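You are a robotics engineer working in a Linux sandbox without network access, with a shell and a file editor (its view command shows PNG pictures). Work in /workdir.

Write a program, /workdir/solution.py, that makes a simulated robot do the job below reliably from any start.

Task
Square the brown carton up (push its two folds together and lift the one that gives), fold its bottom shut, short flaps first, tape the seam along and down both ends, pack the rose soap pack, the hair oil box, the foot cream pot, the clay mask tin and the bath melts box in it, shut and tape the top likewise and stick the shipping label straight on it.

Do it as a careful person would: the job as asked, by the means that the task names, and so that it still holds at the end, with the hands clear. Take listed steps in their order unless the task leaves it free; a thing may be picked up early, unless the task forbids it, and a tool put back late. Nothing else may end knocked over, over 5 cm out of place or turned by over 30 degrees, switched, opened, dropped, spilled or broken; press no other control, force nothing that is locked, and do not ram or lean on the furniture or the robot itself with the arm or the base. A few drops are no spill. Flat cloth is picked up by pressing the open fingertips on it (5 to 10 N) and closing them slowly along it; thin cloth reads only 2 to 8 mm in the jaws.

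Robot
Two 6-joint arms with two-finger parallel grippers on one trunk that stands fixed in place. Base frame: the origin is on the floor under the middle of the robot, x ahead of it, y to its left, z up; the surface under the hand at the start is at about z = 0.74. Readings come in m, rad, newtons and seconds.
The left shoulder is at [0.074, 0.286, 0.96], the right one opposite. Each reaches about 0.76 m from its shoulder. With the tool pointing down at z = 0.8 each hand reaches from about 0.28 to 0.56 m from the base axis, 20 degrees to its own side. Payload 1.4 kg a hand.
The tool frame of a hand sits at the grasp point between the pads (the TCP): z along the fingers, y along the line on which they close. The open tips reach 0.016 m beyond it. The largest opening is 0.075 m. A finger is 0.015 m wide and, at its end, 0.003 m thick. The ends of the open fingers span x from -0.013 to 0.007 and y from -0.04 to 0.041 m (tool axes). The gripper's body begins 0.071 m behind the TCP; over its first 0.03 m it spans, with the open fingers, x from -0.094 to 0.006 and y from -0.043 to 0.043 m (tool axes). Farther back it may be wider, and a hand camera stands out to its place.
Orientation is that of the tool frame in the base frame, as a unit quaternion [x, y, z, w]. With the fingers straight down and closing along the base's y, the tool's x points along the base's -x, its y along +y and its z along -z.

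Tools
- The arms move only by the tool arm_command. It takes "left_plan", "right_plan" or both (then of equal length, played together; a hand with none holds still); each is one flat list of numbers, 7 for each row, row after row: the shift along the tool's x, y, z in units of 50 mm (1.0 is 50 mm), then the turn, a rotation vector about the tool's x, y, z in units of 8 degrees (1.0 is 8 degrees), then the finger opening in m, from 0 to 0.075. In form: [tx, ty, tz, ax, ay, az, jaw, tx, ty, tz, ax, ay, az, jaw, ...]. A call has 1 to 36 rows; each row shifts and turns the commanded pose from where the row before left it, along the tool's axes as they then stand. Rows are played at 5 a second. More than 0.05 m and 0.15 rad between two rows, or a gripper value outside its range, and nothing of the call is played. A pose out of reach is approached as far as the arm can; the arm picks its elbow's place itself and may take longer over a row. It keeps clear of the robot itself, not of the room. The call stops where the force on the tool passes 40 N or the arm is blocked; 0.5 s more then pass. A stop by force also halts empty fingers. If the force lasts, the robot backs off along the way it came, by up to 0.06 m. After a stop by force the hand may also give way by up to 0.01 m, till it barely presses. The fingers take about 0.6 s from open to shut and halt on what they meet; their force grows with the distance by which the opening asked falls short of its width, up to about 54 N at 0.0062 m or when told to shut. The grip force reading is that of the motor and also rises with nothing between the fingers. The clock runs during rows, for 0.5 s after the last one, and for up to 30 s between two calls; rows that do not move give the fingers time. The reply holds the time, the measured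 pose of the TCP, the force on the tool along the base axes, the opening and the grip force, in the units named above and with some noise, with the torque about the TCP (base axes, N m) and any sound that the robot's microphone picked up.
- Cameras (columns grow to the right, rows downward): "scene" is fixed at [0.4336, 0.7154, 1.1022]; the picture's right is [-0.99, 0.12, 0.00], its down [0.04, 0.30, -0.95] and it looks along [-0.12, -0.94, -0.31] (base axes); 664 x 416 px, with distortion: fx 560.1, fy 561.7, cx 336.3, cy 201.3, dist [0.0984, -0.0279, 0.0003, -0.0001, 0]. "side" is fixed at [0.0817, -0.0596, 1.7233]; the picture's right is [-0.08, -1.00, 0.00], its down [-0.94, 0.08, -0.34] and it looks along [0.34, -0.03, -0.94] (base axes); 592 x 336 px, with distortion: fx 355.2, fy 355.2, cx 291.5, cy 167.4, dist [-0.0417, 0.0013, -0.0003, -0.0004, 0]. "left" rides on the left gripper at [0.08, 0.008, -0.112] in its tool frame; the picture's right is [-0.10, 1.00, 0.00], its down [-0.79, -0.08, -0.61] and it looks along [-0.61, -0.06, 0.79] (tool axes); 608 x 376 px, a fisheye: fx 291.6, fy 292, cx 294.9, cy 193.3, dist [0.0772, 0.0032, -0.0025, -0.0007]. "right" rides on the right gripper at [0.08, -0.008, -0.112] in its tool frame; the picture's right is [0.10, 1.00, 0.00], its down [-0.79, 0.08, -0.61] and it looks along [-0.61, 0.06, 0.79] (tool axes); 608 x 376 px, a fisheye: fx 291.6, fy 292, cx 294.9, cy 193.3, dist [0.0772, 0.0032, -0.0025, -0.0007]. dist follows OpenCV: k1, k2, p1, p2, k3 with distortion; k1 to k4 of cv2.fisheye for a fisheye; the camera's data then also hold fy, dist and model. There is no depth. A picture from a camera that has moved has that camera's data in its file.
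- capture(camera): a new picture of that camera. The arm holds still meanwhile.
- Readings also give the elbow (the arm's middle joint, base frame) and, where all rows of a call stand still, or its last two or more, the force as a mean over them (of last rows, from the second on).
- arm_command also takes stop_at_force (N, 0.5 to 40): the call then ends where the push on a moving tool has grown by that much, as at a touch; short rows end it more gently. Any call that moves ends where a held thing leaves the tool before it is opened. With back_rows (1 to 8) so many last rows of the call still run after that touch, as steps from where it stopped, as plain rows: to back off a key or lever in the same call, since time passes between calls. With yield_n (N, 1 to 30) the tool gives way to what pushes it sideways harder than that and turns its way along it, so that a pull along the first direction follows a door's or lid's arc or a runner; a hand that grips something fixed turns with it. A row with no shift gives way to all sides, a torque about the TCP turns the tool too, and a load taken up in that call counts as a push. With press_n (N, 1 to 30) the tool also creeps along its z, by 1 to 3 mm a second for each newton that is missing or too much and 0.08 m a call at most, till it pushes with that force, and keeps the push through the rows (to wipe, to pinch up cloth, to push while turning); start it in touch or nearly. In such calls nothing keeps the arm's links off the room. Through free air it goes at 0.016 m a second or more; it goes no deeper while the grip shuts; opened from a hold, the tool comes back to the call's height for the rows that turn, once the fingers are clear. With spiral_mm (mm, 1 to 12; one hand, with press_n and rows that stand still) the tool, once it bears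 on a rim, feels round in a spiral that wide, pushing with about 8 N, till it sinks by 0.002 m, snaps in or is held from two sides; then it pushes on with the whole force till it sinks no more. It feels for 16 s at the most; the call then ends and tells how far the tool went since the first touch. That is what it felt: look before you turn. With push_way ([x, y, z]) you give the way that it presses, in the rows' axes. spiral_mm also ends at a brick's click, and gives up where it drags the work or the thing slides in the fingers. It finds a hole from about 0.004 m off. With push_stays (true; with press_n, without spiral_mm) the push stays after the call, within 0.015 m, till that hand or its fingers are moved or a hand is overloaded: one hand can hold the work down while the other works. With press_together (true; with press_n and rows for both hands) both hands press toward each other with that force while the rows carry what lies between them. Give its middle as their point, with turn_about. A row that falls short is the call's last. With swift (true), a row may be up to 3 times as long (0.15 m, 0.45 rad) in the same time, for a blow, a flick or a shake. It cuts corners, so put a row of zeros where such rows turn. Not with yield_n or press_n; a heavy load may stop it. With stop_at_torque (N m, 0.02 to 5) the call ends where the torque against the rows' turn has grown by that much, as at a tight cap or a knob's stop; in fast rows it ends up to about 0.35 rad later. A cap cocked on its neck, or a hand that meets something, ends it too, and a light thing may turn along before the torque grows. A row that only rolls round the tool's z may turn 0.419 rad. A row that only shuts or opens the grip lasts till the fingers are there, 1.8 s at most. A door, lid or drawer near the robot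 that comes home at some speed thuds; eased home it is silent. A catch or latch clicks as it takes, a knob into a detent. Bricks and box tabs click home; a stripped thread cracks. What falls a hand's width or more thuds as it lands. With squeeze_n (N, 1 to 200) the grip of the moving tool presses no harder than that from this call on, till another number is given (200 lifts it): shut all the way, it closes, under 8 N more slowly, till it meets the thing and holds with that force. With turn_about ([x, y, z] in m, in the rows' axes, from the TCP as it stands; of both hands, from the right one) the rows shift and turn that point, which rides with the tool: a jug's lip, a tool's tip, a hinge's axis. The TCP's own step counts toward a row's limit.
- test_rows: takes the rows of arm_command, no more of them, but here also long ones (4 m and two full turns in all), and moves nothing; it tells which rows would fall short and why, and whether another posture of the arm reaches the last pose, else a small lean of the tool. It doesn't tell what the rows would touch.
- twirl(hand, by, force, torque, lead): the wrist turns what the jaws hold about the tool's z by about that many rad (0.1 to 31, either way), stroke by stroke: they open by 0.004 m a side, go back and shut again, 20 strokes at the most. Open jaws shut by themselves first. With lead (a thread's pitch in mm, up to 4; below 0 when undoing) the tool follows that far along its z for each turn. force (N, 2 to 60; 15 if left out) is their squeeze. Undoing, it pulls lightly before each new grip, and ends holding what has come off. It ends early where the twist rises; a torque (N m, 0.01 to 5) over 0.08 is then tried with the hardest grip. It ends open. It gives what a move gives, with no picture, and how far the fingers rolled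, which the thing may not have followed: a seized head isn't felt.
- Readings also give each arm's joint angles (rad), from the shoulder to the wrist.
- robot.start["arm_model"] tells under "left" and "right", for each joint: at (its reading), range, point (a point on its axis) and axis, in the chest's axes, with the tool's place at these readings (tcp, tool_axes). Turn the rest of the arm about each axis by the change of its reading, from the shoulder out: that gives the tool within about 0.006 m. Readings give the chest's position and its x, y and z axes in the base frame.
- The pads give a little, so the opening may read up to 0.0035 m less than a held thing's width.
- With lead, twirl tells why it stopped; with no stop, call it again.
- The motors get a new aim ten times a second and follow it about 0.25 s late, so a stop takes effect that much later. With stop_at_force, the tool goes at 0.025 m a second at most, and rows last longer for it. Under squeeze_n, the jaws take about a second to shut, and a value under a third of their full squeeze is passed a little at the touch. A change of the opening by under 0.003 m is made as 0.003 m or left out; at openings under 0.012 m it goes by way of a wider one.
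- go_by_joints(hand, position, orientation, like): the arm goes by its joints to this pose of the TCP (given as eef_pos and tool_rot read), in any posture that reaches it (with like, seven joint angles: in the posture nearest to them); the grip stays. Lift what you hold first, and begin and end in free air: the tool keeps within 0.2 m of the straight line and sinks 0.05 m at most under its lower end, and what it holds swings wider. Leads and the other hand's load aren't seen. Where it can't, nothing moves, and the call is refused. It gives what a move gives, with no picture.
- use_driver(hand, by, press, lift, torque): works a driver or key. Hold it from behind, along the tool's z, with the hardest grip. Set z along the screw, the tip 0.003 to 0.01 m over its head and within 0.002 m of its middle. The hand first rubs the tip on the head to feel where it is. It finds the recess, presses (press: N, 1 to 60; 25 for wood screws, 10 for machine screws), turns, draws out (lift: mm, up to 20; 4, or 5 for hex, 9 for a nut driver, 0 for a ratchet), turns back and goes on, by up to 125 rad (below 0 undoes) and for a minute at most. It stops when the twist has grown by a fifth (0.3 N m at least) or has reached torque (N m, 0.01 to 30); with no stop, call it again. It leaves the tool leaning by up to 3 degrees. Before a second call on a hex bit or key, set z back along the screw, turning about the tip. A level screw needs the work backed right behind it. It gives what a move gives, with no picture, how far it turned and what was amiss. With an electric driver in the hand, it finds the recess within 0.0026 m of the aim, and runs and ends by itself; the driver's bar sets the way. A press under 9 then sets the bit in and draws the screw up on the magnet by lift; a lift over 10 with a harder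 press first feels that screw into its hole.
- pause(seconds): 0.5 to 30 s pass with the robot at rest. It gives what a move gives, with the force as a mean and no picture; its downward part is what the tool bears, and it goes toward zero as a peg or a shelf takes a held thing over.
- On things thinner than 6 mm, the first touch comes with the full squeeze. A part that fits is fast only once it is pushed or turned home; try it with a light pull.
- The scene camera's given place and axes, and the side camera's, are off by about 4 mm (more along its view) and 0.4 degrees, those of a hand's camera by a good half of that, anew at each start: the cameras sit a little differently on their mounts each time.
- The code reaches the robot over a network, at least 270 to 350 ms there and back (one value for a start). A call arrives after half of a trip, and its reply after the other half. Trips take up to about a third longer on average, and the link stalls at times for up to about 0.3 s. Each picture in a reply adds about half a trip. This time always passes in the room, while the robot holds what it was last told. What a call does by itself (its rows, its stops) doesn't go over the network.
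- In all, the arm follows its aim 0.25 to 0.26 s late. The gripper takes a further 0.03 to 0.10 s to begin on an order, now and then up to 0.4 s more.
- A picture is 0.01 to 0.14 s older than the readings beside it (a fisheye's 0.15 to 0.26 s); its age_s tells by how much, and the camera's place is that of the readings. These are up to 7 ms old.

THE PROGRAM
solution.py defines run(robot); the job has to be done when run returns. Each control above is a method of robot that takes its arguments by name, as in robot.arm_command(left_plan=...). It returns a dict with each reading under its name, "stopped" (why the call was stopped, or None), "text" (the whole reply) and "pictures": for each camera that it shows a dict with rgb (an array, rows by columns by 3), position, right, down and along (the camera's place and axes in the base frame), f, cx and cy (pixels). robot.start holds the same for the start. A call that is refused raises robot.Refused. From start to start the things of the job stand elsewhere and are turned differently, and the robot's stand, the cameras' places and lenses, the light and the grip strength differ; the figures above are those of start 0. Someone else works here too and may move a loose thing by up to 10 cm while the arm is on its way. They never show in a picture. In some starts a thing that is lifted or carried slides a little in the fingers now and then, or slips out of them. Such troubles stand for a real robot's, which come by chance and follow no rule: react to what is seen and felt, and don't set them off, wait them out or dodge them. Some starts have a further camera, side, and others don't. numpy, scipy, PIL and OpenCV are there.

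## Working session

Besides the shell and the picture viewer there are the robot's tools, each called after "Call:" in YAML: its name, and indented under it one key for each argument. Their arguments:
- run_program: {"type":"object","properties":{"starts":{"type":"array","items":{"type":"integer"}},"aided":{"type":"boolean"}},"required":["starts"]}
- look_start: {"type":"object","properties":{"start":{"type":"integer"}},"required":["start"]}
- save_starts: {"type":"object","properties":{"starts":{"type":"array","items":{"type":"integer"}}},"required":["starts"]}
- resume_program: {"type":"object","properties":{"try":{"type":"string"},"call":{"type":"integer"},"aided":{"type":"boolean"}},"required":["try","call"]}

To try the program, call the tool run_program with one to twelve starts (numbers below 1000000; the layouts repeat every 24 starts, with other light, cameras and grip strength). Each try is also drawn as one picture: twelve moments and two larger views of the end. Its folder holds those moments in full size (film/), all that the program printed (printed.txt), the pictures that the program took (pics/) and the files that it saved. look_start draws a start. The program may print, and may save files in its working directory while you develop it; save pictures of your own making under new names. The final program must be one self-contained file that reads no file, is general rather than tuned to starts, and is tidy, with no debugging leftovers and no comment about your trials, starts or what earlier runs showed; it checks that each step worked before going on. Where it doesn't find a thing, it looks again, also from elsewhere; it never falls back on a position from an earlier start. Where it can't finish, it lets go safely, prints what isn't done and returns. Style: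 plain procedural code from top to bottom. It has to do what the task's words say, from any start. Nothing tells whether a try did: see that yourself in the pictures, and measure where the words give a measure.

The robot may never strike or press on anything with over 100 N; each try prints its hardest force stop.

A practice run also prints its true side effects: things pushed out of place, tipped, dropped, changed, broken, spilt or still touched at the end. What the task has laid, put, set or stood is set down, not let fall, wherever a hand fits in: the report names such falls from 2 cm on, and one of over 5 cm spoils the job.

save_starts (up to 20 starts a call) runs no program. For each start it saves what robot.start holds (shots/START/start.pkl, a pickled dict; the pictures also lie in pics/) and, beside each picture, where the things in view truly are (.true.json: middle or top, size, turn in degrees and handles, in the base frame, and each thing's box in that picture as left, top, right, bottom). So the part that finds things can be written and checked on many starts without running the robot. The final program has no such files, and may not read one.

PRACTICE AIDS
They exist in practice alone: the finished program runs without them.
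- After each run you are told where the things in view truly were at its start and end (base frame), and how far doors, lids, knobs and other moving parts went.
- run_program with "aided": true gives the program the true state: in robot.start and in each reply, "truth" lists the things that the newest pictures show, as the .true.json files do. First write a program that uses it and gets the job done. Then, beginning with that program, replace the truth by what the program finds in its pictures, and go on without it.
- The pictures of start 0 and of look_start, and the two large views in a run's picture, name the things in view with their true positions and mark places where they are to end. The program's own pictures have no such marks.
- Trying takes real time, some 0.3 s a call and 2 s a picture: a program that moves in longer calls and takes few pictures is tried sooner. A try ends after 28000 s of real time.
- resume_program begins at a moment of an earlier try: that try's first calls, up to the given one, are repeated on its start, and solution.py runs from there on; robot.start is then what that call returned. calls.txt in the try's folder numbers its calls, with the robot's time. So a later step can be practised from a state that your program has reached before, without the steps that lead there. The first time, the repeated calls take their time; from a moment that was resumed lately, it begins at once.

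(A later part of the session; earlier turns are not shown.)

```bash
cd /workdir; cat src/p9a_square.py src/p9b_stand.py src/p9c_shut.py src/p9d_tape.py; cat src/dev.py
```

```text
# ------------------------------------------------------- squaring the carton up

def leaning(lean, out):
    """Tool axes that point down, lean toward the carton's left end and reach outward."""
    v = axes()[1]
    return turn(v, lean) @ pointing(sin(out) * v - cos(out) * Z, -v)


def fold_stop(out, t, lean, s=-0.113, z=0.0, push=None):
    """The shut left fingers on the table at the left fold."""
    return touch("left", at(s, t, z), leaning(-lean, out), (0.007, 0.003), push)


def fold_lifter(out, t, s, z, push=None):
    """The shut right fingers with a corner of their end at the right fold."""
    return touch("right", at(s, t, z), leaning(20, out), (0.007, 0.003), push)


def choose_stop():
    def stop_poses(*how):
        return [fold_stop(*how, -0.115, 0.01), fold_stop(*how, -0.125, 0.1)]

    return choose("left", stop_poses, grid([15, 30, 45], [-0.02, -0.045, 0.02], [34, 30, 24]),
                  0, ("carton", "table", "arm"), 0.008)[0]


def crack_open(level):
    """Push the folds together and lift the right one. Tells whether the carton gave."""
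    how = {}

    def lifter_poses(*way):
        return [fold_lifter(*way, s, z) for s, z in ((0.26, 0.01), (0.26, 0.08), (0.18, 0.13))]

    def hovers():
        how["left"] = choose_stop()
        how["right"] = choose("right", lifter_poses, grid([20, 35, 5], [-0.01, -0.035, 0.02]),
                              0, ("carton", "table", "arm"), 0.008)[0]
        return {"left": fold_stop(*how["left"], z=0.09),
                "right": fold_lifter(*how["right"], 0.262, 0.09)}

    approach(hovers, 0.0)
    L, R, u = how["left"], how["right"], axes()[0]
    move(fold_stop(*L, z=0.006), fold_lifter(*R, 0.263, 0.009))
    settle(*HANDS, within=0.001)
    feel("left", -0.012 * Z)
    move(fold_stop(*L, push=-3 * Z), fold_lifter(*R, 0.26, level), step=0.005)
    settle("right", within=0.0007)
    move(right=fold_lifter(*R, 0.254, level), step=0.005)
    settle("right", within=0.0007)

    def pushed(height, newtons):
        reach = np.sqrt(0.36 ** 2 - height ** 2)
        along = (reach * u + height * Z) / 0.36
        return (fold_stop(*L, push=0.7 * max(newtons - 4, 0) * u - (3 + 0.2 * newtons) * Z),
                fold_lifter(*R, reach - 0.109, height + level, -newtons * along))

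    def gap():
        return np.linalg.norm(apply(pose("left"), 0.016 * Z) - apply(pose("right"), 0.016 * Z))

    move(*zip(pushed(0, 0), pushed(0.002, 4), pushed(0.02, 6)), step=0.005)
    move(*pushed(0.08, 7), step=0.015)
    before = gap()
    for newtons in range(13, 32, 3):
        move(*pushed(0.08, newtons), step=0.005)
        gave = gap() < before - 0.001 * newtons
        #D log("   %d N gap %.1f" % (newtons, 1000 * (before - gap())))
        if gave:
            break
    if gave:
        arc = [fold_lifter(*R, 0.103 + 0.15 * cos(shear), 0.003 + 0.15 * sin(shear), -push * u)
               for shear, push in ((45, 5), (62, 3), (50, 0), (25, 0))]
        move([fold_stop(*L, push=-3 * Z)] * len(arc), arc, step=0.015)
    else:
        move(*zip(pushed(0.08, 5), pushed(0.005, 3)), step=0.015)
    move([fold_stop(*L, -0.118, 0.005), fold_stop(*L, -0.12, 0.09)],
         [fold_lifter(*R, 0.262, 0.06), fold_lifter(*R, 0.262, 0.13)])
    return gave


def on_corner(out, t, shear, shift=0.0, push=None):
    """The open right hand on the upper right corner of the lying carton."""
    depth = np.interp(shear, [30, 60, 105, 135], [0.012, 0.02, 0.02, 0.014])
    lean = np.degrees(np.arcsin(depth / OPEN)) + np.interp(shear, [45, 75], [4, 0])
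    s, z = 0.105 + 0.15 * cos(shear), 0.007 + 0.15 * sin(shear) - depth
    if shear > 90 - lean:
        s += (BOARD + (depth - BOARD) * -cos(shear)) / sin(shear)
    else:
        s += BOARD * sin(shear) - (depth - BOARD - BOARD * cos(shear)) * np.tan(np.radians(lean))
    return touch("right", at(s + shift, t, z), leaning(lean, out), (0.007, -OPEN / 2), push)


def lean_over():
    """Lean the opened carton well past square, so that it springs back to square."""
    how = {}

    def corner_poses(*way):
        return [on_corner(*way, shear) for shear in (S["places"]["carton"][3], 60, 90, 135)]

    def hovers():
        how["left"] = choose_stop()
        how["right"] = choose("right", corner_poses, grid([20, 35, 5], [-0.005, -0.03]),
                              OPEN, ("carton", "arm"), 0.008)[0]
        return {"right": shifted(on_corner(*how["right"], S["places"]["carton"][3], 0.025), 0.06 * Z)}

    def crowded(shift):
        points = filling(lying(*at(shift, 0, 0)[:2], yaw, 135)[9:], 6)
        return block_gap(np.c_[points, np.full(len(points), 0.012)], all_but("carton")) < 0

    approach(hovers, OPEN)
    L, R, u = how["left"], how["right"], axes()[0]
    yaw, first = S["places"]["carton"][2:]
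    shift = next((shift for shift in (0, 0.02) if not crowded(shift)), 0.04)
    #D log("   shift", shift)
    travel("left", fold_stop(*L, -0.122, 0.06), 0.0, exact=False)
    go("left", fold_stop(*L, -0.118, 0.006))
    feel("left", -0.012 * Z)
    move(right=[shifted(on_corner(*R, first, 0.025), 0.003 * Z), on_corner(*R, first, 0.005)])
    arc = [on_corner(*R, shear, -0.003, -push * u - down * Z) for shear, push, down in
           ((30, 2, 0), (45, 3, 0), (60, 3, 1), (75, 3, 3), (85, 3, 4)) if shear > min(first, 80)]
    move([fold_stop(*L, -0.116, push=-3 * Z)] * len(arc), arc, step=0.015)
    if shift:
        move([fold_stop(*L, -0.114, 0.003, 2 * u), fold_stop(*L, shift - 0.116, 0.003, 4 * u)],
             [on_corner(*R, 85, 0, -3 * u - 4 * Z), on_corner(*R, 85, shift, -u - 4 * Z)], step=0.01)
    for down in (14, 22, 30):
        move(right=on_corner(*R, 95, shift, -3 * u - down * Z), step=0.008)
        #D show("95"); tru()
        if force("right")[2] > 10:
            break
    move([fold_stop(*L, shift - 0.124, 0.006), fold_stop(*L, shift - 0.135, 0.03)],
         [on_corner(*R, shear, shift, -3 * u - down * Z) for shear in (97, 100)], step=0.012)
    move(left=[fold_stop(*L, -0.16, 0.11), fold_stop(*L, -0.25, 0.19)])
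    move(right=[on_corner(*R, shear, shift, -push * u - down * Z) for shear, push, down in
                ((108, 2, down - 2), (120, 1, down - 6), (134, 0, 5))], step=0.012)
    #D show("deep"); tru()
    wait(15)
    move(right=[on_corner(*R, 120, shift), on_corner(*R, 100, shift),
                shifted(on_corner(*R, 92, shift + 0.01), 0.02 * Z),
                shifted(on_corner(*R, 85, shift + 0.01), 0.1 * Z)], step=0.015)
    expect(lying, *at(shift, 0, 0)[:2], yaw, 85)
    see_carton(*HANDS, scan=[(3, range(60, 112, 5))])


def square_up():
    S["lower"] = (0, 0, 0, 0)
    expect(flat_carton, *S["places"]["carton"])
    for level in (0.0092, 0.0104, 0.0082, 0.0096, 0.011, 0.0088):
        if crack_open(level):
            expect(lying, *at(-0.005, 0, 0)[:2], S["places"]["carton"][2], 20)
            see_carton(*HANDS, scan=[(3, range(2, 40, 3))])
            if S["places"]["carton"][3] > 10:
                break
            expect(flat_carton, *S["places"]["carton"][:3])
    else:
        raise Failed("the carton does not open")
    for enough in (78, 72, 68):
        lean_over()
        if S["places"]["carton"][3] > enough:
            return
    raise Failed("the carton does not stay square")


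# ------------------------------------------------------- standing the carton up

def flap_grip(hinge, yaw, rise, slant=35, s=-0.04, reach=0.053, back=0.0):
    """The left hand, from the left, on a long flap that rises by some degrees from pointing at the robot."""
    u, v, _ = turn(Z, yaw).T
    along = sin(rise) * Z - cos(rise) * v
    z = cos(slant) * u - sin(slant) * along
    return frame(hinge + s * u + reach * along - back * z, pointing(z, -along))


def work_place():
    """Where and how turned the carton is to stand."""
    return 0.385, -0.17, -58


def stand_up(x, y, yaw):
    """Take the lying carton by its upper flap, let it hang from that and set it down."""
    how = {}

    def grip_at(slant, drop=0.0, back=0.0):
        shear = S["places"]["carton"][3]
        hinge = at(0.15 * cos(shear), -HALF_HEIGHT, 0.005 + 0.15 * sin(shear) - drop)
        return flap_grip(hinge, S["places"]["carton"][2], 25, slant, back=back)

    def hovers():
        how["slant"] = choose("left", lambda slant: [grip_at(slant, 0.022, 0.1), grip_at(slant)],
                              [(35,), (42,), (28,)], 0.05, ("carton", "arm"))[0][0]
        return {"left": grip_at(how["slant"], 0.022, 0.1)}

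    park("right")
    approach(hovers, 0.05)
    slant = how["slant"]
    go("left", grip_at(slant, 0.022))
    S["jaw"]["left"] = 0.012
    move(left=grip_at(slant), step=0.006)
    grip("left", 0.0)
    #D show("pinch"); tru()
    first, shear = S["places"]["carton"][2:]
    start = at(0.15 * cos(shear), -HALF_HEIGHT, 0.005 + 0.15 * sin(shear))
    high = at(0.15 * cos(shear), 0, 0.245)
    end = apply(flat(x, y, yaw, TABLE), [0.075 * cos(shear), HALF_WIDTH + BOARD / 2, 0.171])
    move(left=[flap_grip(start + (high - start) * k + 0.02 * sin(180 * k) * Z, first, 25 + 85 * k, slant)
               for k in np.linspace(0.125, 1, 8)], step=0.02)
    #D show("hanging"); tru()
    move(left=flap_grip(end + 0.06 * Z, yaw, 110, slant), step=0.02)
    move(left=[flap_grip(end + 0.03 * Z, yaw, 103, slant), flap_grip(end + 0.01 * Z, yaw, 95, slant),
               flap_grip(end, yaw, 90, slant)], step=0.012)
    #D show("down"); tru()
    expect(standing, x, y, yaw, shear, 0, 0, 0, 0)
    see_carton("left")


# ------------------------------------------------------------ shutting the flaps

NEAR, RIGHT, FAR, LEFT = range(4)


def hinge(k):
    """The middle of an upper flap's hinge, and the way in which it shuts."""
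    u, v = axes()
    inward = (v, -u, -v, u)[k]
    out = (HALF_WIDTH, HALF_LENGTH)[k % 2] + BOARD / 2
    return at(0, 0, hinge_height() - 0.004 * (k % 2)) - out * inward, inward


def on_flap(hand, k, angle, reach, R, spot=(0, 0), push=0, aside=0 * X):
    """The fingers' end on the outer face of an upper flap that is folded by an angle."""
    middle, inward = hinge(k)
    normal = cos(angle) * inward - sin(angle) * Z
    point = middle + aside + reach * (sin(angle) * inward + cos(angle) * Z) - 0.003 * normal
    return touch(hand, point, R, spot, push * normal)


def from_left(lean):
    u = axes()[0]
    return pointing(sin(lean) * u - cos(lean) * Z, -u)


def from_near(lean):
    v = axes()[1]
    return pointing(sin(lean) * v - cos(lean) * Z, -v)


def right_flap_grip(rise=0.0, shift=0.0):
    return frame(hinge(RIGHT)[0] + (0.055 + rise) * Z + shift * axes()[0], from_near(24))


def left_folder(angle, reach, push=0):
    lean, x = np.interp(angle, [30, 90], [45, 31]), np.interp(angle, [22, 67], [-0.008, 0.007])
    return on_flap("left", LEFT, angle, reach, from_left(lean), (x, 0), push)


def right_folder(angle, reach, push=0):
    return on_flap("right", RIGHT, angle, reach, from_near(10), (0, 0), push, 0.005 * axes()[1])


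def wall_stop(gap, rise=0.0, push=0):
    """The left fingertips against the left wall."""
    point = at(-HALF_LENGTH - BOARD - gap, 0, hinge_height() - 0.016 + rise)
    return touch("left", point, from_left(48), (-0.008, 0), push * axes()[0])


def long_flap_grip(k, angle, back=0.0):
    rise = 90 + (angle if k == NEAR else -angle)
    return flap_grip(hinge(k)[0], S["places"]["carton"][2], rise, 15, -0.095, 0.047, back)


def across_short_flaps(rise=0.0, t=-0.008, s=-0.055, out=20):
    """The right fingers lying over both short flaps."""
    u = axes()[0]
    R = turn(u, out) @ pointing(-sin(35) * u - cos(35) * Z, -u)
    t -= 0.5 * rise * np.tan(np.radians(out))
    return touch("right", at(s, t, hinge_height() - 0.002 + rise), R, (-0.008, 0))


def presser(k, angle, push=0, reach=0.047):
    return on_flap("right", k, angle, reach, from_near(12), (0, 0), push, 0.02 * axes()[0])


def astride_seam(rise, push=0, s=-0.08):
    """The open left fingertips on both long flaps."""
    return touch("left", at(s, 0, hinge_height() + 0.002 + rise), from_left(55), (0.007, 0), -push * Z)


def flap_angles():
    return S["places"]["carton"][4:]


def see_flaps(hands, **ranges):
    """Look at the carton after some flaps were folded to within ranges of angles."""
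    values = S["places"]["carton"].copy()
    scan = [(4 + WALLS.index(name), range(low, high + 1, 8)) for name, (low, high) in ranges.items()]
    for k, choices in scan:
        values[k] = np.median(choices)
    expect(standing, *values)
    see_carton(*hands, scan=scan)


def fold_short_flaps():
    u = axes()[0]
    S["jaw"]["left"] = 0.0
    travel("left", left_folder(-25, 0.11), 0.0, exact=False)
    move(left=left_folder(-18, 0.062))
    move(left=[left_folder(angle, 0.06) for angle in range(0, 91, 15)], step=0.015)
    #D show("left 90"); tru()
    move(left=[left_folder(90, 0.05), left_folder(105, 0.05, 3)], step=0.015)
    #D show("left 105"); tru()
    move(left=[left_folder(45, 0.07), left_folder(0, 0.085), wall_stop(0.03, 0.07)])
    grip("right", 0.03)
    move(right=right_flap_grip(0.07))
    see_flaps(HANDS, left=(35, 75))
    S["jaw"].update(left=0.05, right=0.0)
    move([wall_stop(0.02, 0.03), wall_stop(0.008)], [right_folder(-25, 0.11), right_folder(-22, 0.065)])
    settle(*HANDS)
    arc = ((-5, 0), (0, 1), (15, 4), (30, 5), (45, 5), (60, 5), (75, 5), (90, 4))
    move([wall_stop(0, 0, push * cos(angle)) for angle, push in arc],
         [right_folder(angle, 0.06, push) for angle, push in arc], step=0.015)
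    #D show("right 90"); tru()
    S["jaw"]["left"] = 0.0
    move(left=[wall_stop(0.02), wall_stop(0.02, 0.06), left_folder(40, 0.075)])
    move([left_folder(angle, 0.05, 4) for angle in (90, 105, 122)],
         [right_folder(angle, 0.05, 4) for angle in (90, 105, 125)], step=0.015)
    #D show("deep"); tru()
    wait(10)
    move([left_folder(90, 0.05), left_folder(45, 0.07), left_folder(5, 0.12)],
         [right_folder(90, 0.05), right_folder(45, 0.08), right_folder(25, 0.13)])
    see_flaps(HANDS, left=(45, 85), right=(45, 85))


def fold_long_flaps():
    travel("left", long_flap_grip(FAR, 0, 0.07), 0.04, exact=False)
    go("left", long_flap_grip(FAR, flap_angles()[FAR]))
    grip("left", 0.0)
    #D show("far pinch"); tru()
    move(left=long_flap_grip(FAR, -8))
    travel("right", across_short_flaps(0.09, s=-0.025), 0.0, exact=False)
    go("right", across_short_flaps(0.05))
    move(right=across_short_flaps(), step=0.015)
    settle("right")
    #D show("chord"); tru()
    move(left=long_flap_grip(FAR, 45))
    #D show("45"); tru()
    move(right=[across_short_flaps(0.03, -0.012), across_short_flaps(0.095, -0.012, -0.035, 35)])
    move(left=long_flap_grip(FAR, 62))
    #D show("62"); tru()
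    move(right=[shifted(presser(FAR, 50), 0.05 * Z), presser(FAR, 50), presser(FAR, 60)])
    grip("left", 0.012)
    move(left=long_flap_grip(FAR, 60, 0.06))
    move(right=[presser(FAR, 75, 5), presser(FAR, 90, 10)], step=0.012)
    #D show("far down"); tru()
    see_flaps(("left",), far=(90, 90), left=(90, 90), right=(90, 90))
    S["jaw"]["left"] = 0.04
    move(left=long_flap_grip(NEAR, 0, 0.07))
    go("left", long_flap_grip(NEAR, flap_angles()[NEAR]))
    grip("left", 0.0)
    #D show("near pinch"); tru()
    move(left=[long_flap_grip(NEAR, angle) for angle in (15, 30, 45, 62)])
    #D show("62"); tru()
    move(right=[shifted(presser(k, 50), 0.03 * Z) for k in (FAR, NEAR)] + [presser(NEAR, 50)])
    grip("left", 0.012)
    move(left=long_flap_grip(NEAR, 58, 0.06))
    move(right=[presser(NEAR, 75, 5), presser(NEAR, 90, 10)], step=0.012)
    #D show("near down"); tru()
    wait(5)
    move(right=[presser(NEAR, 60), presser(NEAR, 30, reach=0.11)])
    see_flaps(HANDS, near=(35, 67), far=(35, 67))


def hold_seam():
    travel("left", astride_seam(0.065, s=-0.1), 0.05, exact=False)
    go("left", astride_seam(0.055))
    move(left=astride_seam(0, 18), step=0.012)
    #D show("astride"); tru()
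    see_flaps(HANDS, near=(90, 90), far=(90, 90))


def grip_right_flap():
    approach(lambda: {"right": right_flap_grip(0.07)}, 0.05)
    go("right", right_flap_grip())
    grip("right", 0.0)
    #D show("right pinch"); tru()


def square_by_flaps():
    """With the far flap in the left hand, bring the right wall to a right angle."""
    x, y, yaw, shear, *upper = S["places"]["carton"]
    skew = HALF_WIDTH * cos(shear)
    expect(standing, *at(skew, 0, 0)[:2], yaw, 90, *upper)
    move(right=right_flap_grip(0, 0.7 * skew), step=0.008)
    go("right", right_flap_grip())
    #D show("squared"); tru()
    grip("left", 0.03)
    slide("left", -0.08 * S["aim"]["left"][:3, 2])


# ----------------------------------------------------------------------- taping
# The gun's frame lies in its roller: x points away from the handle and y to the roll's side.

GUN_GRIP = frame([-0.193, 0.0315, -0.008], pointing([sin(20), 0, -cos(20)], X))
ROLLER = 0.012


def gun_balls():
    return np.vstack([rod((-0.175, 0.0315, 0), (-0.28, 0.0315, 0), 0.018),
                      rod((0, 0, -0.018), (0, 0, 0.018), 0.012),
                      *[np.vstack([rod((-0.02, 0.015, z), (-0.06, 0.03, z), 0.02),
                                   np.c_[ring(-0.103, 0.06, z, 0.035, 0.035), np.full(10, 0.02)]])
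                        for z in (-0.01, 0.01)]])


def roller_at(s, z, slope, push=(0, 0)):
    """The right hand with the roller in the seam's plane and the handle rising to the left."""
    u, v = axes()
    R = np.c_[cos(slope) * u - sin(slope) * Z, cos(slope) * Z + sin(slope) * u, -v]
    point = at(s, 0, hinge_height() + 0.002 + z)
    return loaded("right", frame(point, R) @ S["gun grip"], push[0] * u + push[1] * Z, point)


def lid_holder(rise=0.0, push=0, s=0.0):
    """The shut left fingers on the far long flap, beside the seam."""
    u, v = axes()
    R = pointing(0.8 * u - 0.7 * v - Z, -u)
    return touch("left", at(s, 0.058, hinge_height() + 0.002 + rise), R, (0.005, 0), -push * Z)


# ---- development aids
import builtins, pickle, os, time, json
np.set_printoptions(precision=3, suppress=True, linewidth=200)
D = dict(n=0, pics=[], truth={}, quiet=False)
def log(*a):
    if D.get('stdout'): builtins.print(*a)
    elif not D['quiet']:
        with open('log.txt', 'a') as f: builtins.print(*a, file=f)
def show(tag=''):
    log('[%d] %s t=%.0f' % (D['n'], tag, S['reading']['t']), *['| %s %d %d %d F %d %d %d w%.1f' % (h[0], *np.round(pose(h)[:3, 3] * 1000), *np.round(force(h)), width(h) * 1000) for h in HANDS])
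def keep_pic(pic):
    pic['n'] = D['n']; pic['truth'] = dict(D['truth']); pic['tag'] = '%d %s' % (D['n'], pic['name'])
    D['pics'].append({k: v for k, v in pic.items() if k not in ('tone', 'free')})
def check_path(hand, q, room):
    if room.min() < 0: log('   UNREACHABLE', hand, np.round(np.degrees(q[room.argmin()])), '%.2f' % room.min())
    g = ball_gap(arm_balls(hand, q[-1:]), arm_balls(OTHER[hand], joints_for(OTHER[hand], S['aim'][OTHER[hand]])[0])).min()
    if g < 0.005: log('   CLOSE arms %.3f' % g)
class Proxy:
    def __init__(s, r): s.r = r; s.start = r.start; s.Refused = r.Refused; s.take(r.start)
    def take(s, r):
        if 'truth' in r:
            if D.get('tn') != D['n'] - 1: D['truth'] = {}
            D['truth'] = {**D['truth'], **{t['name']: t for t in r['truth']}}; D['tn'] = D['n']; D.setdefault('seen', {}).update(D['truth'])
    def __getattr__(s, name):
        def f(**kw):
            r = getattr(s.r, name)(**kw); D['n'] += 1
            if name == 'capture': s.take(r)
            if r.get('stopped'): log('   [%d] STOPPED' % D['n'], 'touch' if 'as was asked' in r['stopped'] else r['stopped'][:100])
            h = [l for l in r.get('text', '').splitlines() if l.startswith('heard')]
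            if h: log('   [%d]' % D['n'], *h)
            return r
        return f
def save_pics():
    pickle.dump((D['pics'], plain()), open('pics.pkl', 'wb'))
def mark(name):
    log('== %s at call %d t=%.0f' % (name, D['n'], S['reading']['t']))
    pickle.dump((plain(), {k: v for k, v in D.items() if k != 'pics'}), open('mark_%s.pkl' % name, 'wb'))
def restore(robot, folder, name):
    s, d = pickle.load(open('%s/mark_%s.pkl' % (folder, name), 'rb')); S.clear(); S.update(s); D.update(d); S['robot'] = Proxy(robot); S.setdefault('busy', []); S['shape'] = globals().get(S.get('shape'))
def start_no():
    return int(os.getcwd().split('start')[-1].split('_')[0])
def shear_now(T):
    for k in('right','left','back'):
        if 'brown carton %s wall'%k in T: a=T['brown carton %s wall'%k]['now']; return 180-a if k=='back' else a
    return 0
def compare(v):
    T=D['truth']; c=T.get('brown carton'); out=''
    if c:
        p=np.array(c['centre'])
        if S['shape'] is standing: p=p+0.07675*turn(Z,c['yaw']+shear_now(T))[:,0]*(1 if not S['lower'][0] else 1)
        out='err %d %d yaw %.1f' % (*np.round((v[:2]-p[:2])*1000), wrap(v[2]-c['yaw'],180))
    return out+' sh %d'%shear_now(T)+angles(T)
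def angles(T):
    return ''.join(' %s%s=%d'%(k[13],k[13:].split()[1][0].upper(),t['now']) for k,t in sorted(T.items()) if 'flap' in k and abs(t['now'])>2)
def tru(cam='scene'):
    S['robot'].capture(camera=cam); T=D['truth']; c=T.get('brown carton',{})
    log('     true',c.get('centre'),c.get('yaw'),'tilt',c.get('tilt'),'sh %d'%shear_now(T)+angles(T))
    return T
def plain(): return {k: getattr(v, '__name__', v) for k, v in S.items() if k != 'robot'}
```

```bash
cd /workdir; cat src/p6_things.py src/p7_survey.py src/p4_vision.py; cat tmp/wp.py tmp/wq.py tmp/fake.py
```

```text
# ------------------------------------------------------ the things of the job

# Colours are lists of (tone over that of the table, spread).
CARD = [((-0.4, 0.125, 0.155), (0.7, 0.055, 0.11))]
WOOD = [((-0.1, 0, 0.02), (0.45, 0.05, 0.08))]
TEAL = [((-0.6, -0.62, -0.14), (0.6, 0.2, 0.1))]
TAPE = [((-0.5, 0.25, 0.4), (0.6, 0.1, 0.16))]
PAPER = [((0.28, -0.07, -0.16), (0.5, 0.06, 0.09))]
SLATE = [((-1.2, -0.11, -0.2), (0.4, 0.07, 0.1))]
# Size, whether round, and colours.
GOODS = {
    "rose soap pack": ((0.078, 0.05, 0.028), False, [((0.1, 0.07, -0.17), (0.6, 0.06, 0.07)),
                                                     ((-0.7, 0.45, -0.25), (0.6, 0.2, 0.12))]),
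    "hair oil box": ((0.092, 0.034, 0.034), False, [((-0.2, 0.1, 0.5), (0.7, 0.08, 0.14))]),
    "foot cream pot": ((0.05, 0.05, 0.038), True, [((0.3, -0.07, -0.18), (0.4, 0.06, 0.09))]),
    "clay mask tin": ((0.054, 0.054, 0.028), True, [((-0.5, -0.39, 0.08), (0.6, 0.12, 0.13))]),
    "bath melts box": ((0.056, 0.046, 0.036), False, [((-0.4, -0.22, -0.39), (0.8, 0.07, 0.11))])}
GUN_HEIGHT = TABLE + 0.03


def lying_frame(x, y, yaw, shear):
    """The middle of a carton whose near wall lies on the table at (x, y)."""
    middle = HALF_WIDTH * np.array([cos(shear), 0, sin(shear)]) + BOARD * Z
    return flat(x, y, yaw, TABLE) @ frame(middle, turn(X, 90))


def flat_carton(x, y, yaw):
    """Two layers of board, each of a short and a long panel with their flaps."""
    blocks = []
    for start, end, low, slope in ((-0.105, 0.105, 0, 0), (0.105, 0.255, 0, 2),
                                   (-0.105, 0.045, 0.004, 2), (0.045, 0.255, 0.009, 0)):
        panel = flat(x, y, yaw, TABLE) @ frame([start, 0, low], turn(Y, -slope))
        reach = HALF_HEIGHT + FLAP - 0.002 * slope
        blocks.append(block((0, end - start), (-reach, reach), (0, BOARD), panel))
    return blocks


def good_blocks(name, x, y, yaw, z=TABLE):
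    (length, across, height), is_round, _ = GOODS[name]
    return [block((-length / 2, length / 2), (-across / 2, across / 2), (0, height),
                  flat(x, y, yaw, z), is_round)]


def feeder_blocks(x, y, yaw):
    """The label at (x, y), with its length along the heading, and the feeder under it."""
    T = flat(x, y, yaw, TABLE)
    return [block((-0.057, 0.057), (-0.038, 0.038), (0.0748, 0.0754), T),
            block((-0.022, 0.085), (-0.06, 0.06), (0, 0.074), T)]


def gun_blocks(x, y, yaw):
    """Roll, handle and roller of the tape gun that lies with its roller at (x, y)."""
    T = flat(x, y, yaw, GUN_HEIGHT)
    return [block((-0.157, -0.049), (0.006, 0.114), (-0.024, 0.024), T, True),
            block((-0.29, -0.163), (0.0205, 0.0425), (-0.016, 0.018), T),
            block((-0.012, 0.012), (-0.012, 0.012), (-0.024, 0.024), T, True)]


def card_blocks(x, y, yaw):
    """The instruction card that leans at the back of the table, and the room behind it."""
    T = flat(x, y, yaw, TABLE)
    return [block((0, 0.003), (-0.21, 0.21), (0, 0.3), T @ frame(R=turn(Y, 27))),
            block((0.03, 0.3), (-0.21, 0.21), (0, 0.04), T)]


def ring(x, y, z, along, across, n=10):
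    angles = np.arange(n) * 360 / n
    return np.c_[x + along * cos(angles), y + across * sin(angles), np.full(n, z)]


def look_of(name):
    """A thing's shape, its coloured parts, and the headings (from, to, step) it may have."""
    if name == "carton":
        return flat_carton, [(filling(flat_carton(0, 0, 0)[2:]), CARD, 1)], (-130, -45, 12)
    if name == "card":
        before = np.vstack([grid([-0.02], np.linspace(-0.2, 0.2, 7), [TABLE]),
                            grid([0, 0.03], [-0.24, 0.24], [TABLE])])
        return (lambda x, y, yaw: card_blocks(x, y, yaw)[:1],
                [(filling(card_blocks(0, 0, 0)[:1], 5), PAPER, 0.7), (before, WOOD, 0.3)],
                (-30, 31, 10))
    if name == "gun":
        top = GUN_HEIGHT + 0.024
        return gun_blocks, [(filling(gun_blocks(0, 0, 0)[1:2], 3), TEAL, 0.4),
                            (ring(-0.103, 0.06, top, 0.022, 0.022, 6), TEAL, 0.3),
                            (ring(-0.103, 0.06, top, 0.046, 0.046), TAPE, 0.3)], (-50, 70, 10)
    if name == "label":
        label, feeder = feeder_blocks(0, 0, 0)
        return (lambda x, y, yaw: feeder_blocks(x, y, yaw)[:1],
                [(filling([label]), PAPER, 0.5), (filling([feeder], 3), SLATE + PAPER, 0.3),
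                 (ring(0.03, 0, TABLE + 0.02, 0.05, 0.05), SLATE, 0.2)], (-60, 70, 15))
    (length, across, height), is_round, colours = GOODS[name]
    around = ring(0, 0, TABLE, 0.6 * length + 0.025, 0.6 * across + 0.025)
    return (lambda x, y, yaw: good_blocks(name, x, y, yaw),
            [(filling(good_blocks(name, 0, 0, 0), 3), colours, 0.65), (around, WOOD, 0.35)],
            (0, 1, 0) if is_round else (0, 180, 30))


def locate(name, pics, xs, ys, count=3):
    """The best place of a thing within ranges of x and y, and how well it fits there."""
    shape, parts, (first, last, step) = look_of(name)
    cover = [b for other, some in S["things"].items() if other != name for b in some]
    pitch = 0.02 if name in GOODS else 0.03
    places = grid(np.arange(*xs, pitch), np.arange(*ys, pitch), np.arange(first, last, step or 1))
    middle = np.mean([T[:3, 3] for T, _, _ in shape(0, 0, 0)], 0)
    taken = block_gap(put(flat(*places.T), np.array([[*middle, 0.015]])), cover) < 0
    places, best = places[~taken], (0.0, None)
    starts = search(pics, parts, places, (pitch, pitch, step), count)
    if last == 180:
        starts += [(starts[0][0] + [0, 0, more], starts[0][1]) for more in (-22, 22, 90)]
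    for place, colour in starts:
        place, share, _ = fit(pics, shape, place, (0.015, 0.015, step or 0.01), cover,
                              (12, 8, 5, 3, 2.5))
        best = max(best, (min(colour, 0.4) * 2.5 * share, place), key=lambda each: each[0])
    return best[1], best[0]


def table_edge(pics):
    """How far ahead the table begins."""
    xs = np.arange(0.1, 0.5, 0.004)
    lines = grid(xs, np.arange(-0.5, 0.15, 0.02), [TABLE]).reshape(len(xs), -1, 3)
    wood = colour_scores(pics, [likeness(pic, WOOD) for pic in pics], lines)
    return xs[np.argmax(wood[4:] - wood[:-4] + 0.5 * wood[4:] - xs[:-4] - wood[:-4]) + 2]


def remember(name, place):
    whole = {"label": feeder_blocks, "card": card_blocks}.get(name, look_of(name)[0])
    S["places"][name], S["things"][name] = place, whole(*place)


# ------------------------------------------------------- survey and calibration

# Postures (degrees) that look at the table and show up the faults of each joint.
SURVEY = {
    "left": [[8, 30, 129, 73, 19, 45], [0, 26, 158, -77, 16, 68], [15, 44, 123, -71, 28, -98],
             [13, 57, 48, 72, 32, -81], [36, 37, 74, 50, 52, 56], [62, 46, 65, 75, 120, 67],
             [74, 47, 71, 79, 132, -79], [68, 49, 65, 60, 140, -106],
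             [52, -27, 164, -36, 130, -38], [42, -27, 149, -21, 77, 111]],
    "right": [[-8, -28, 138, 64, 95, 54], [-22, -8, 168, -26, 32, 57], [-20, 11, 166, -54, 29, -104],
              [-22, -19, 125, 14, 49, -93], [-17, 54, 44, 79, 86, -75], [-3, 58, 47, 79, 46, 58],
              [54, 40, 97, 68, 151, 39], [71, 37, 102, -5, 168, 108], [68, 31, 114, 77, 145, -96],
              [20, 0, 110, 50, 95, 0]]}


def survey_pictures():
    S["things"] = {"unseen": [block((0.15, 0.9), (-0.8, 0.8), (TABLE, 0.83))],
                   "card": card_blocks(0.53, -0.4, 0) + card_blocks(0.53, 0, 0)}
    for hand in HANDS:
        park(hand)
    pics = [snap(name) for name in fixed_cameras()]
    for hand in HANDS:
        for q in np.radians(SURVEY[hand]):
            travel(hand, true_chain(hand, q)[0], exact=False)
            pics.append(snap(hand))
        park(hand)
    return pics


# An arm's faults: joint offsets, footing, camera mount, sag and play of the joints.
USUAL_FAULT = np.r_[0, 0.25, 0, 0, 0, 0, 0.001, 0, 0, 0, -0.85, 0, 0.001, 0, 0.001, 0, 0, 0,
                    0.037, 0.043, 0.37, 0.7, 0.1, 0.04, 0, 0.11, 0.08, 0.05]
FAULT_SPREAD = np.r_[0.5, 0.4, 0.4, 3, 2, 2, [0.0012] * 3, 0.1, 0.4, 0.01, 0.0015, 0.0015,
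                     0.0025, [0.2] * 3, 0.01, 0.03, 0.07, 0.2, 0.4, [0.06] * 5]
STAND_SPREAD = np.r_[[0.005] * 3, [0.4] * 3]


def matched_features(pics):
    """Pairs of sight lines (picture, picture, line, line) to the same spot of the room."""
    sift = cv2.SIFT_create(contrastThreshold=0.02)
    features = {}
    for k, pic in enumerate(pics):
        if pic["name"] in HANDS:
            grey = cv2.resize(cv2.cvtColor(pic["rgb"], cv2.COLOR_RGB2GRAY), None,
                              fx=1.5, fy=1.5, interpolation=cv2.INTER_CUBIC)
            free = cv2.resize(cv2.erode(pic["free"], np.ones((7, 7))), grey.shape[::-1])
            spots, looks = sift.detectAndCompute(grey, free)
            if len(spots) > 5:
                pixels = (np.array([spot.pt for spot in spots]) + 0.25) / 1.5 - 0.5
                features[k] = sight_lines(pic, pixels), np.sqrt(looks / looks.sum(1)[:, None])
    pairs = []
    for i, j in itertools.combinations(features, 2):
        unlike = 1 - features[i][1] @ features[j][1].T
        best, ranked = unlike.argmin(1), np.sort(unlike, 1)
        good = (ranked[:, 0] < 0.55 * ranked[:, 1]) & (unlike.argmin(0)[best] == range(len(best)))
        a, b = features[i][0][good], features[j][0][best[good]]
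        A, B = pics[i]["T"], pics[j]["T"]
        skew = np.cross(a @ A[:3, :3].T, b @ B[:3, :3].T) @ unit(B[:3, 3] - A[:3, 3])
        pairs += [(i, j, *a[k], *b[k]) for k in np.flatnonzero(np.abs(skew) < 0.15)[:40]]
    return np.array(pairs)


def pair_misses(frames, pairs):
    """By how many pixels the two sight lines of each pair pass each other."""
    A, B = frames[pairs[:, 0].astype(int)], frames[pairs[:, 1].astype(int)]
    a = np.einsum("nij,nj->ni", A[:, :3, :3], pairs[:, 2:5])
    b = np.einsum("nij,nj->ni", B[:, :3, :3], pairs[:, 5:8])
    base = unit(B[:, :3, 3] - A[:, :3, 3])
    norm = np.sqrt(2.001 - (a * base).sum(1) ** 2 - (b * base).sum(1) ** 2)
    return 290 * (np.cross(a, b) * base).sum(1) / norm


def calibrate(pics, pairs, things, reaches):
    """Fit the faults of arms and cameras, and the places of things {name: shape}."""
    cameras = [*HANDS, *fixed_cameras()]
    spreads = [FAULT_SPREAD if name in HANDS else STAND_SPREAD for name in cameras]
    spreads += [[0.02, 0.02, 5]] * len(things)
    cuts = np.cumsum([len(each) for each in spreads])[:-1]
    spread = np.concatenate(spreads)
    v = np.concatenate([S["fault"].get(name, np.zeros(6)) for name in cameras]
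                       + [S["places"][name] for name in things])
    prior = np.r_[USUAL_FAULT, USUAL_FAULT, 0 * v[56:cuts[len(cameras) - 1] if things else None],
                  v[len(v) - 3 * len(things):]]
    groups = {name: [k for k, pic in enumerate(pics) if pic["name"] == name] for name in cameras}

    def unpack(w):
        values = dict(zip([*cameras, *things], np.split(w, cuts)))
        frames = np.zeros((len(pics), 4, 4))
        for name, group in groups.items():
            every = {key: np.array([pics[k].get(key) for k in group]) for key in ("q", "given")}
            frames[group] = camera_frame(dict(every, name=name), values[name])
        return values, frames, [b for name in things for b in things[name](*values[name])]

    def misses(w):
        _, frames, blocks = unpack(w)
        edges = edge_misses(pics, frames, blocks, found) if found else []
        return np.r_[pair_misses(frames, pairs), edges]

    for reach in reaches:
        found = sightings(pics, unpack(v)[2], (), reach) if things else []
        weights = np.concatenate([np.ones(len(pairs))] + [0.5 * each[-1] for each in found])
        v, left, _ = robust_step(misses, v, prior, spread, weights, 0.3 * reach)
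        values, frames, _ = unpack(v)
        for pic, T in zip(pics, frames):
            pic["T"], pic["eye"] = T, T[:3, 3]
        #D log("calibrate", reach, len(pairs), len(left) - len(pairs), np.median(np.abs(left[:len(pairs)])).round(2), np.median(np.abs(left[len(pairs):])).round(2) if found else "")
    S["fault"].update({name: values[name] for name in cameras})
    S["places"].update({name: values[name] for name in things})
    for pic in pics:
        develop(pic)
    return np.mean(np.abs(left) < 1.5)


def survey(pics):
    """Calibrate arms and cameras on the room, and find all things of the job."""
    S["things"] = {}
    pairs = matched_features(pics)
    calibrate(pics, pairs, {}, (50, 25, 12, 6, 4))
    balance(pics)
    place, quality = locate("carton", pics, (0.22, 0.65), (-0.42, 0.1), 2)
    if quality < 0.15:
        raise Failed("the flat carton is not seen")
    S["places"]["carton"] = place
    calibrate(pics, pairs, {"carton": flat_carton}, (16, 10, 6, 4, 3))
    remember("carton", S["places"]["carton"])
    S["edge"] = edge = table_edge(pics)
    for name in ("card", "label", "gun", *GOODS):
        xs, ys = {"card": ((edge + 0.25, edge + 0.6), (-0.5, 0.15)),
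                  "gun": ((edge + 0.2, edge + 0.55), (-0.8, -0.2))}.get(
                      name, ((edge, edge + 0.5), (-0.35, 0.45)))
        place, quality = locate(name, pics, xs, ys)
        #D log("found", name, place, "%.2f" % quality)
        if quality > 0.15:
            remember(name, place)


# ------------------------------------------------------------------ pictures

def given_frame(shot):
    R = np.array([shot["right"], shot["down"], shot["along"]], float).T
    return frame(shot["position"], Rotation.from_matrix(R).as_matrix())


def camera_frame(pic, fault):
    """Where a camera truly was, given the faults of its arm or of its stand."""
    if pic["name"] in HANDS:
        tool = true_chain(pic["name"], pic["q"], fault)[0]
        return tool @ S["mount"][pic["name"]] @ nudge(fault[12:18])
    return pic["given"] @ nudge(fault)


def project(pic, points, T=None):
    T = pic["T"] if T is None else T
    seen = (points - T[:3, 3]) @ T[:3, :3]
    k = pic["dist"]
    if pic["model"] == "fisheye":
        r = np.hypot(seen[..., 0], seen[..., 1]) + 1e-12
        t = np.arctan2(r, seen[..., 2])
        scale = t * np.polyval([*k[::-1], 1], np.minimum(t * t, 2.5)) / r
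        x, y = seen[..., 0] * scale, seen[..., 1] * scale
    else:
        depth = np.maximum(seen[..., 2], 1e-3)
        a, b = seen[..., 0] / depth, seen[..., 1] / depth
        r2 = np.minimum(a * a + b * b, 1.5)
        scale = np.polyval([k[4], k[1], k[0], 1], r2)
        x = a * scale + 2 * k[2] * a * b + k[3] * (r2 + 2 * a * a)
        y = b * scale + 2 * k[3] * a * b + k[2] * (r2 + 2 * b * b)
    return np.stack([pic["f"] * x + pic["cx"], pic["fy"] * y + pic["cy"]], -1)


def sight_lines(pic, pixels):
    """Directions through pixels, in the camera's axes."""
    K = np.array([[pic["f"], 0, pic["cx"]], [0, pic["fy"], pic["cy"]], [0, 0, 1]])
    lens = cv2.fisheye if pic["model"] == "fisheye" else cv2
    plain = lens.undistortPoints(np.reshape(pixels, (-1, 1, 2)).astype(float), K, pic["dist"])
    return unit(np.c_[plain[:, 0], np.ones(len(plain))])


def develop(pic):
    """Place the camera by the present calibration, and blot out the robot."""
    name = pic["name"]
    pic["T"] = camera_frame(pic, S["fault"].get(name, np.zeros(6)))
    pic["eye"] = pic["T"][:3, 3]
    pic["free"] = np.ones(pic["rgb"].shape[:2], np.uint8)
    for hand, (q, opening) in pic["arms"].items():
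        balls = arm_balls(hand, q, opening, with_load=False)
        balls = balls if pic["held"][hand] is None else np.vstack(
            [balls, put(true_chain(hand, q)[0], pic["held"][hand])])
        balls[:, 3] += 0.002 if hand == name else 0.007
        rays = balls[:, :3] - pic["eye"]
        balls = balls[unit(rays) @ pic["T"][:3, 2] > 0.2]
        rays = balls[:, :3] - pic["eye"]
        across = unit(np.cross(rays, pic["T"][:3, 1]))
        rim = sum(wave(np.arange(0, 360, 30))[:, None] * side[:, None]
                  for wave, side in ((cos, across), (sin, unit(np.cross(rays, across)))))
        outlines = project(pic, balls[:, None, :3] + 1.05 * balls[:, None, 3:] * rim)
        for outline in outlines[np.linalg.norm(rays, axis=1) > 1.5 * balls[:, 3]]:
            cv2.fillConvexPoly(pic["free"], outline.clip(-9999, 9999).astype(np.int32), 0)
    logs = np.log(cv2.GaussianBlur(pic["rgb"].astype(np.float32), (0, 0), 0.7) + 8)
    pic["tone"] = logs @ np.float32([[1 / 3, 1, 0], [1 / 3, -1, 1], [1 / 3, 0, -1]])
    return pic


def snap(name):
    """A new picture. Its tone holds brightness, redness and yellowness as logarithms."""
    shot = S["robot"].capture(camera=name)["pictures"][name]
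    pic = {key: shot[key] for key in ("rgb", "f", "cx", "cy")}
    pic.update(name=name, given=given_frame(shot), fy=shot.get("fy", shot["f"]),
               model=shot.get("model"), dist=np.array(shot.get("dist", np.zeros(5)), float),
               arms={hand: (joints(hand), width(hand)) for hand in HANDS},
               held=dict(S["held"]))
    if name in HANDS:
        pic["q"] = solve_arm(name, pic["given"] @ inverse(S["mount"][name]))[0]
    #D keep_pic(pic)
    return develop(pic)


def fixed_cameras():
    return [name for name in S["robot"].start["pictures"] if name not in HANDS]


import sys; sys.path.insert(0,"/workdir")
from off import *
prep(3); S['things']={}; S['gun grip']=GUN_GRIP; S['fault']=dict.fromkeys(HANDS,USUAL_FAULT)
E_=0.1085+0.012
def groups():
    yield 'rpinch','right',[right_flap_grip(0.07),right_flap_grip()],0
    yield 'lfold','left',[left_folder(-25,0.11),left_folder(0,.06),left_folder(122,.05),wall_stop(0.02),wall_stop(0.03,0.07)],0
    yield 'rfold','right',[right_folder(-25,0.11),right_folder(-22,.065),right_folder(125,.05),right_folder(25,.13)],0
    yield 'far','left',[long_flap_grip(FAR,0,0.07),long_flap_grip(FAR,-8),long_flap_grip(FAR,62),long_flap_grip(FAR,60,.06)],0
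    yield 'near','left',[long_flap_grip(NEAR,0,0.07),long_flap_grip(NEAR,0),long_flap_grip(NEAR,62),long_flap_grip(NEAR,58,.06)],0
    yield 'chord','right',[across_short_flaps(0.09,s=-0.025),across_short_flaps(),across_short_flaps(0.095,-0.012,-0.035,35)],0
    yield 'press','right',[shifted(presser(FAR,50),0.05*Z),presser(FAR,90),presser(NEAR,30,reach=0.11)],0
    yield 'astr','left',[astride_seam(0.065,s=-0.1),astride_seam(0)],0
    yield 'lid','left',[lid_holder(0.03),lid_holder()],0
    yield 'tapeR','right',[roller_at(0.14,-0.05,97),roller_at(E_,0,97),roller_at(0.1,0.012,85),roller_at(0.02,0.012,80)],1
    yield 'tapeL','right',[roller_at(-0.1085,0.012,50),roller_at(-E_,0,38),roller_at(-E_,-0.05,36),roller_at(-E_-0.04,-0.05,55)],1
def scores(x,y,yaw,low):
    S['lower']=(90,)*4 if low else (0,)*4; expect(standing,x,y,yaw,90,0,0,0,0); out={}
    for n,h,P,g in groups():
        S['held']['right']=put(inverse(GUN_GRIP),gun_balls()) if g else None
        out[n]=ease(h,P,0.03,('carton','arm')).min()
    return out
if __name__=='__main__':
  for low in(0,1):
    for yaw in(-45,-55,-65,-75):
        print('low',low,'yaw',yaw)
        for x in(0.34,0.38,0.42,0.46,0.5):
            r=[]
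            for y in(-0.05,-0.1,-0.15,-0.2,-0.25):
                o=scores(x,y,yaw,low); k=min(o,key=o.get); r.append('%4d %-6s'%(o[k]*1000,k))
            print('  ',x,*r)
from wp import *
def why(h,P):
    q,room=joints_for(h,np.array(P)); c=clearance(h,q,0.03,('carton','arm')); o=[]
    for a,r,g in zip(q,room,c):
        m=np.minimum(a-LOWEST,HIGHEST-a); k=m.argmin()
        o.append('%4d%-3s'%(min(r*100,g*1000),'clr' if g<r*0.1 else 'far' if r<m[k]-0.06 else 'j%d%s'%(k,'-' if a[k]-LOWEST[k]<HIGHEST[k]-a[k] else '+')))
    return ' '.join(o)
if __name__=='__main__':
  for x,y,yaw,low in[(0.38,-0.17,-58,0),(0.38,-0.17,-58,1),(0.42,-0.15,-58,1)]:
    print(x,y,yaw,low); S['lower']=(90,)*4 if low else (0,)*4; expect(standing,x,y,yaw,90,0,0,0,0)
    for n,h,P,g in groups():
        S['held']['right']=put(inverse(GUN_GRIP),gun_balls()) if g else None; print('  %-7s'%n,why(h,P))
import numpy as np, pickle
from scipy.spatial.transform import Rotation
class Fake:
    class Refused(Exception): pass
    def __init__(s,n):
        s.start=pickle.load(open('/workdir/shots/%d/start.pkl'%n,'rb')); s.r=dict(s.start); s.r.update(stopped=None,text=''); s.rows=0
    def arm_command(s,**kw):
        s.r=dict(s.r)
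        for h in('left','right'):
            if h+'_plan' in kw:
                p=np.array(s.r[h+'_eef_pos']); R=Rotation.from_quat(s.r[h+'_tool_rot']); P=np.reshape(kw[h+'_plan'],(-1,7))
                for row in P:
                    assert np.linalg.norm(row[:3])<=1 and np.linalg.norm(row[3:6])*8<=8.59,row
                    p=p+R.apply(row[:3]*0.05); R=R*Rotation.from_rotvec(row[3:6]*8,degrees=True)
                s.r[h+'_eef_pos']=p; s.r[h+'_tool_rot']=R.as_quat(); s.r[h+'_width']=row[6]
        s.r['t']+=len(P)*0.2+0.9; return s.r
    def pause(s,seconds): return s.r
    def capture(s,camera): return s.start
```

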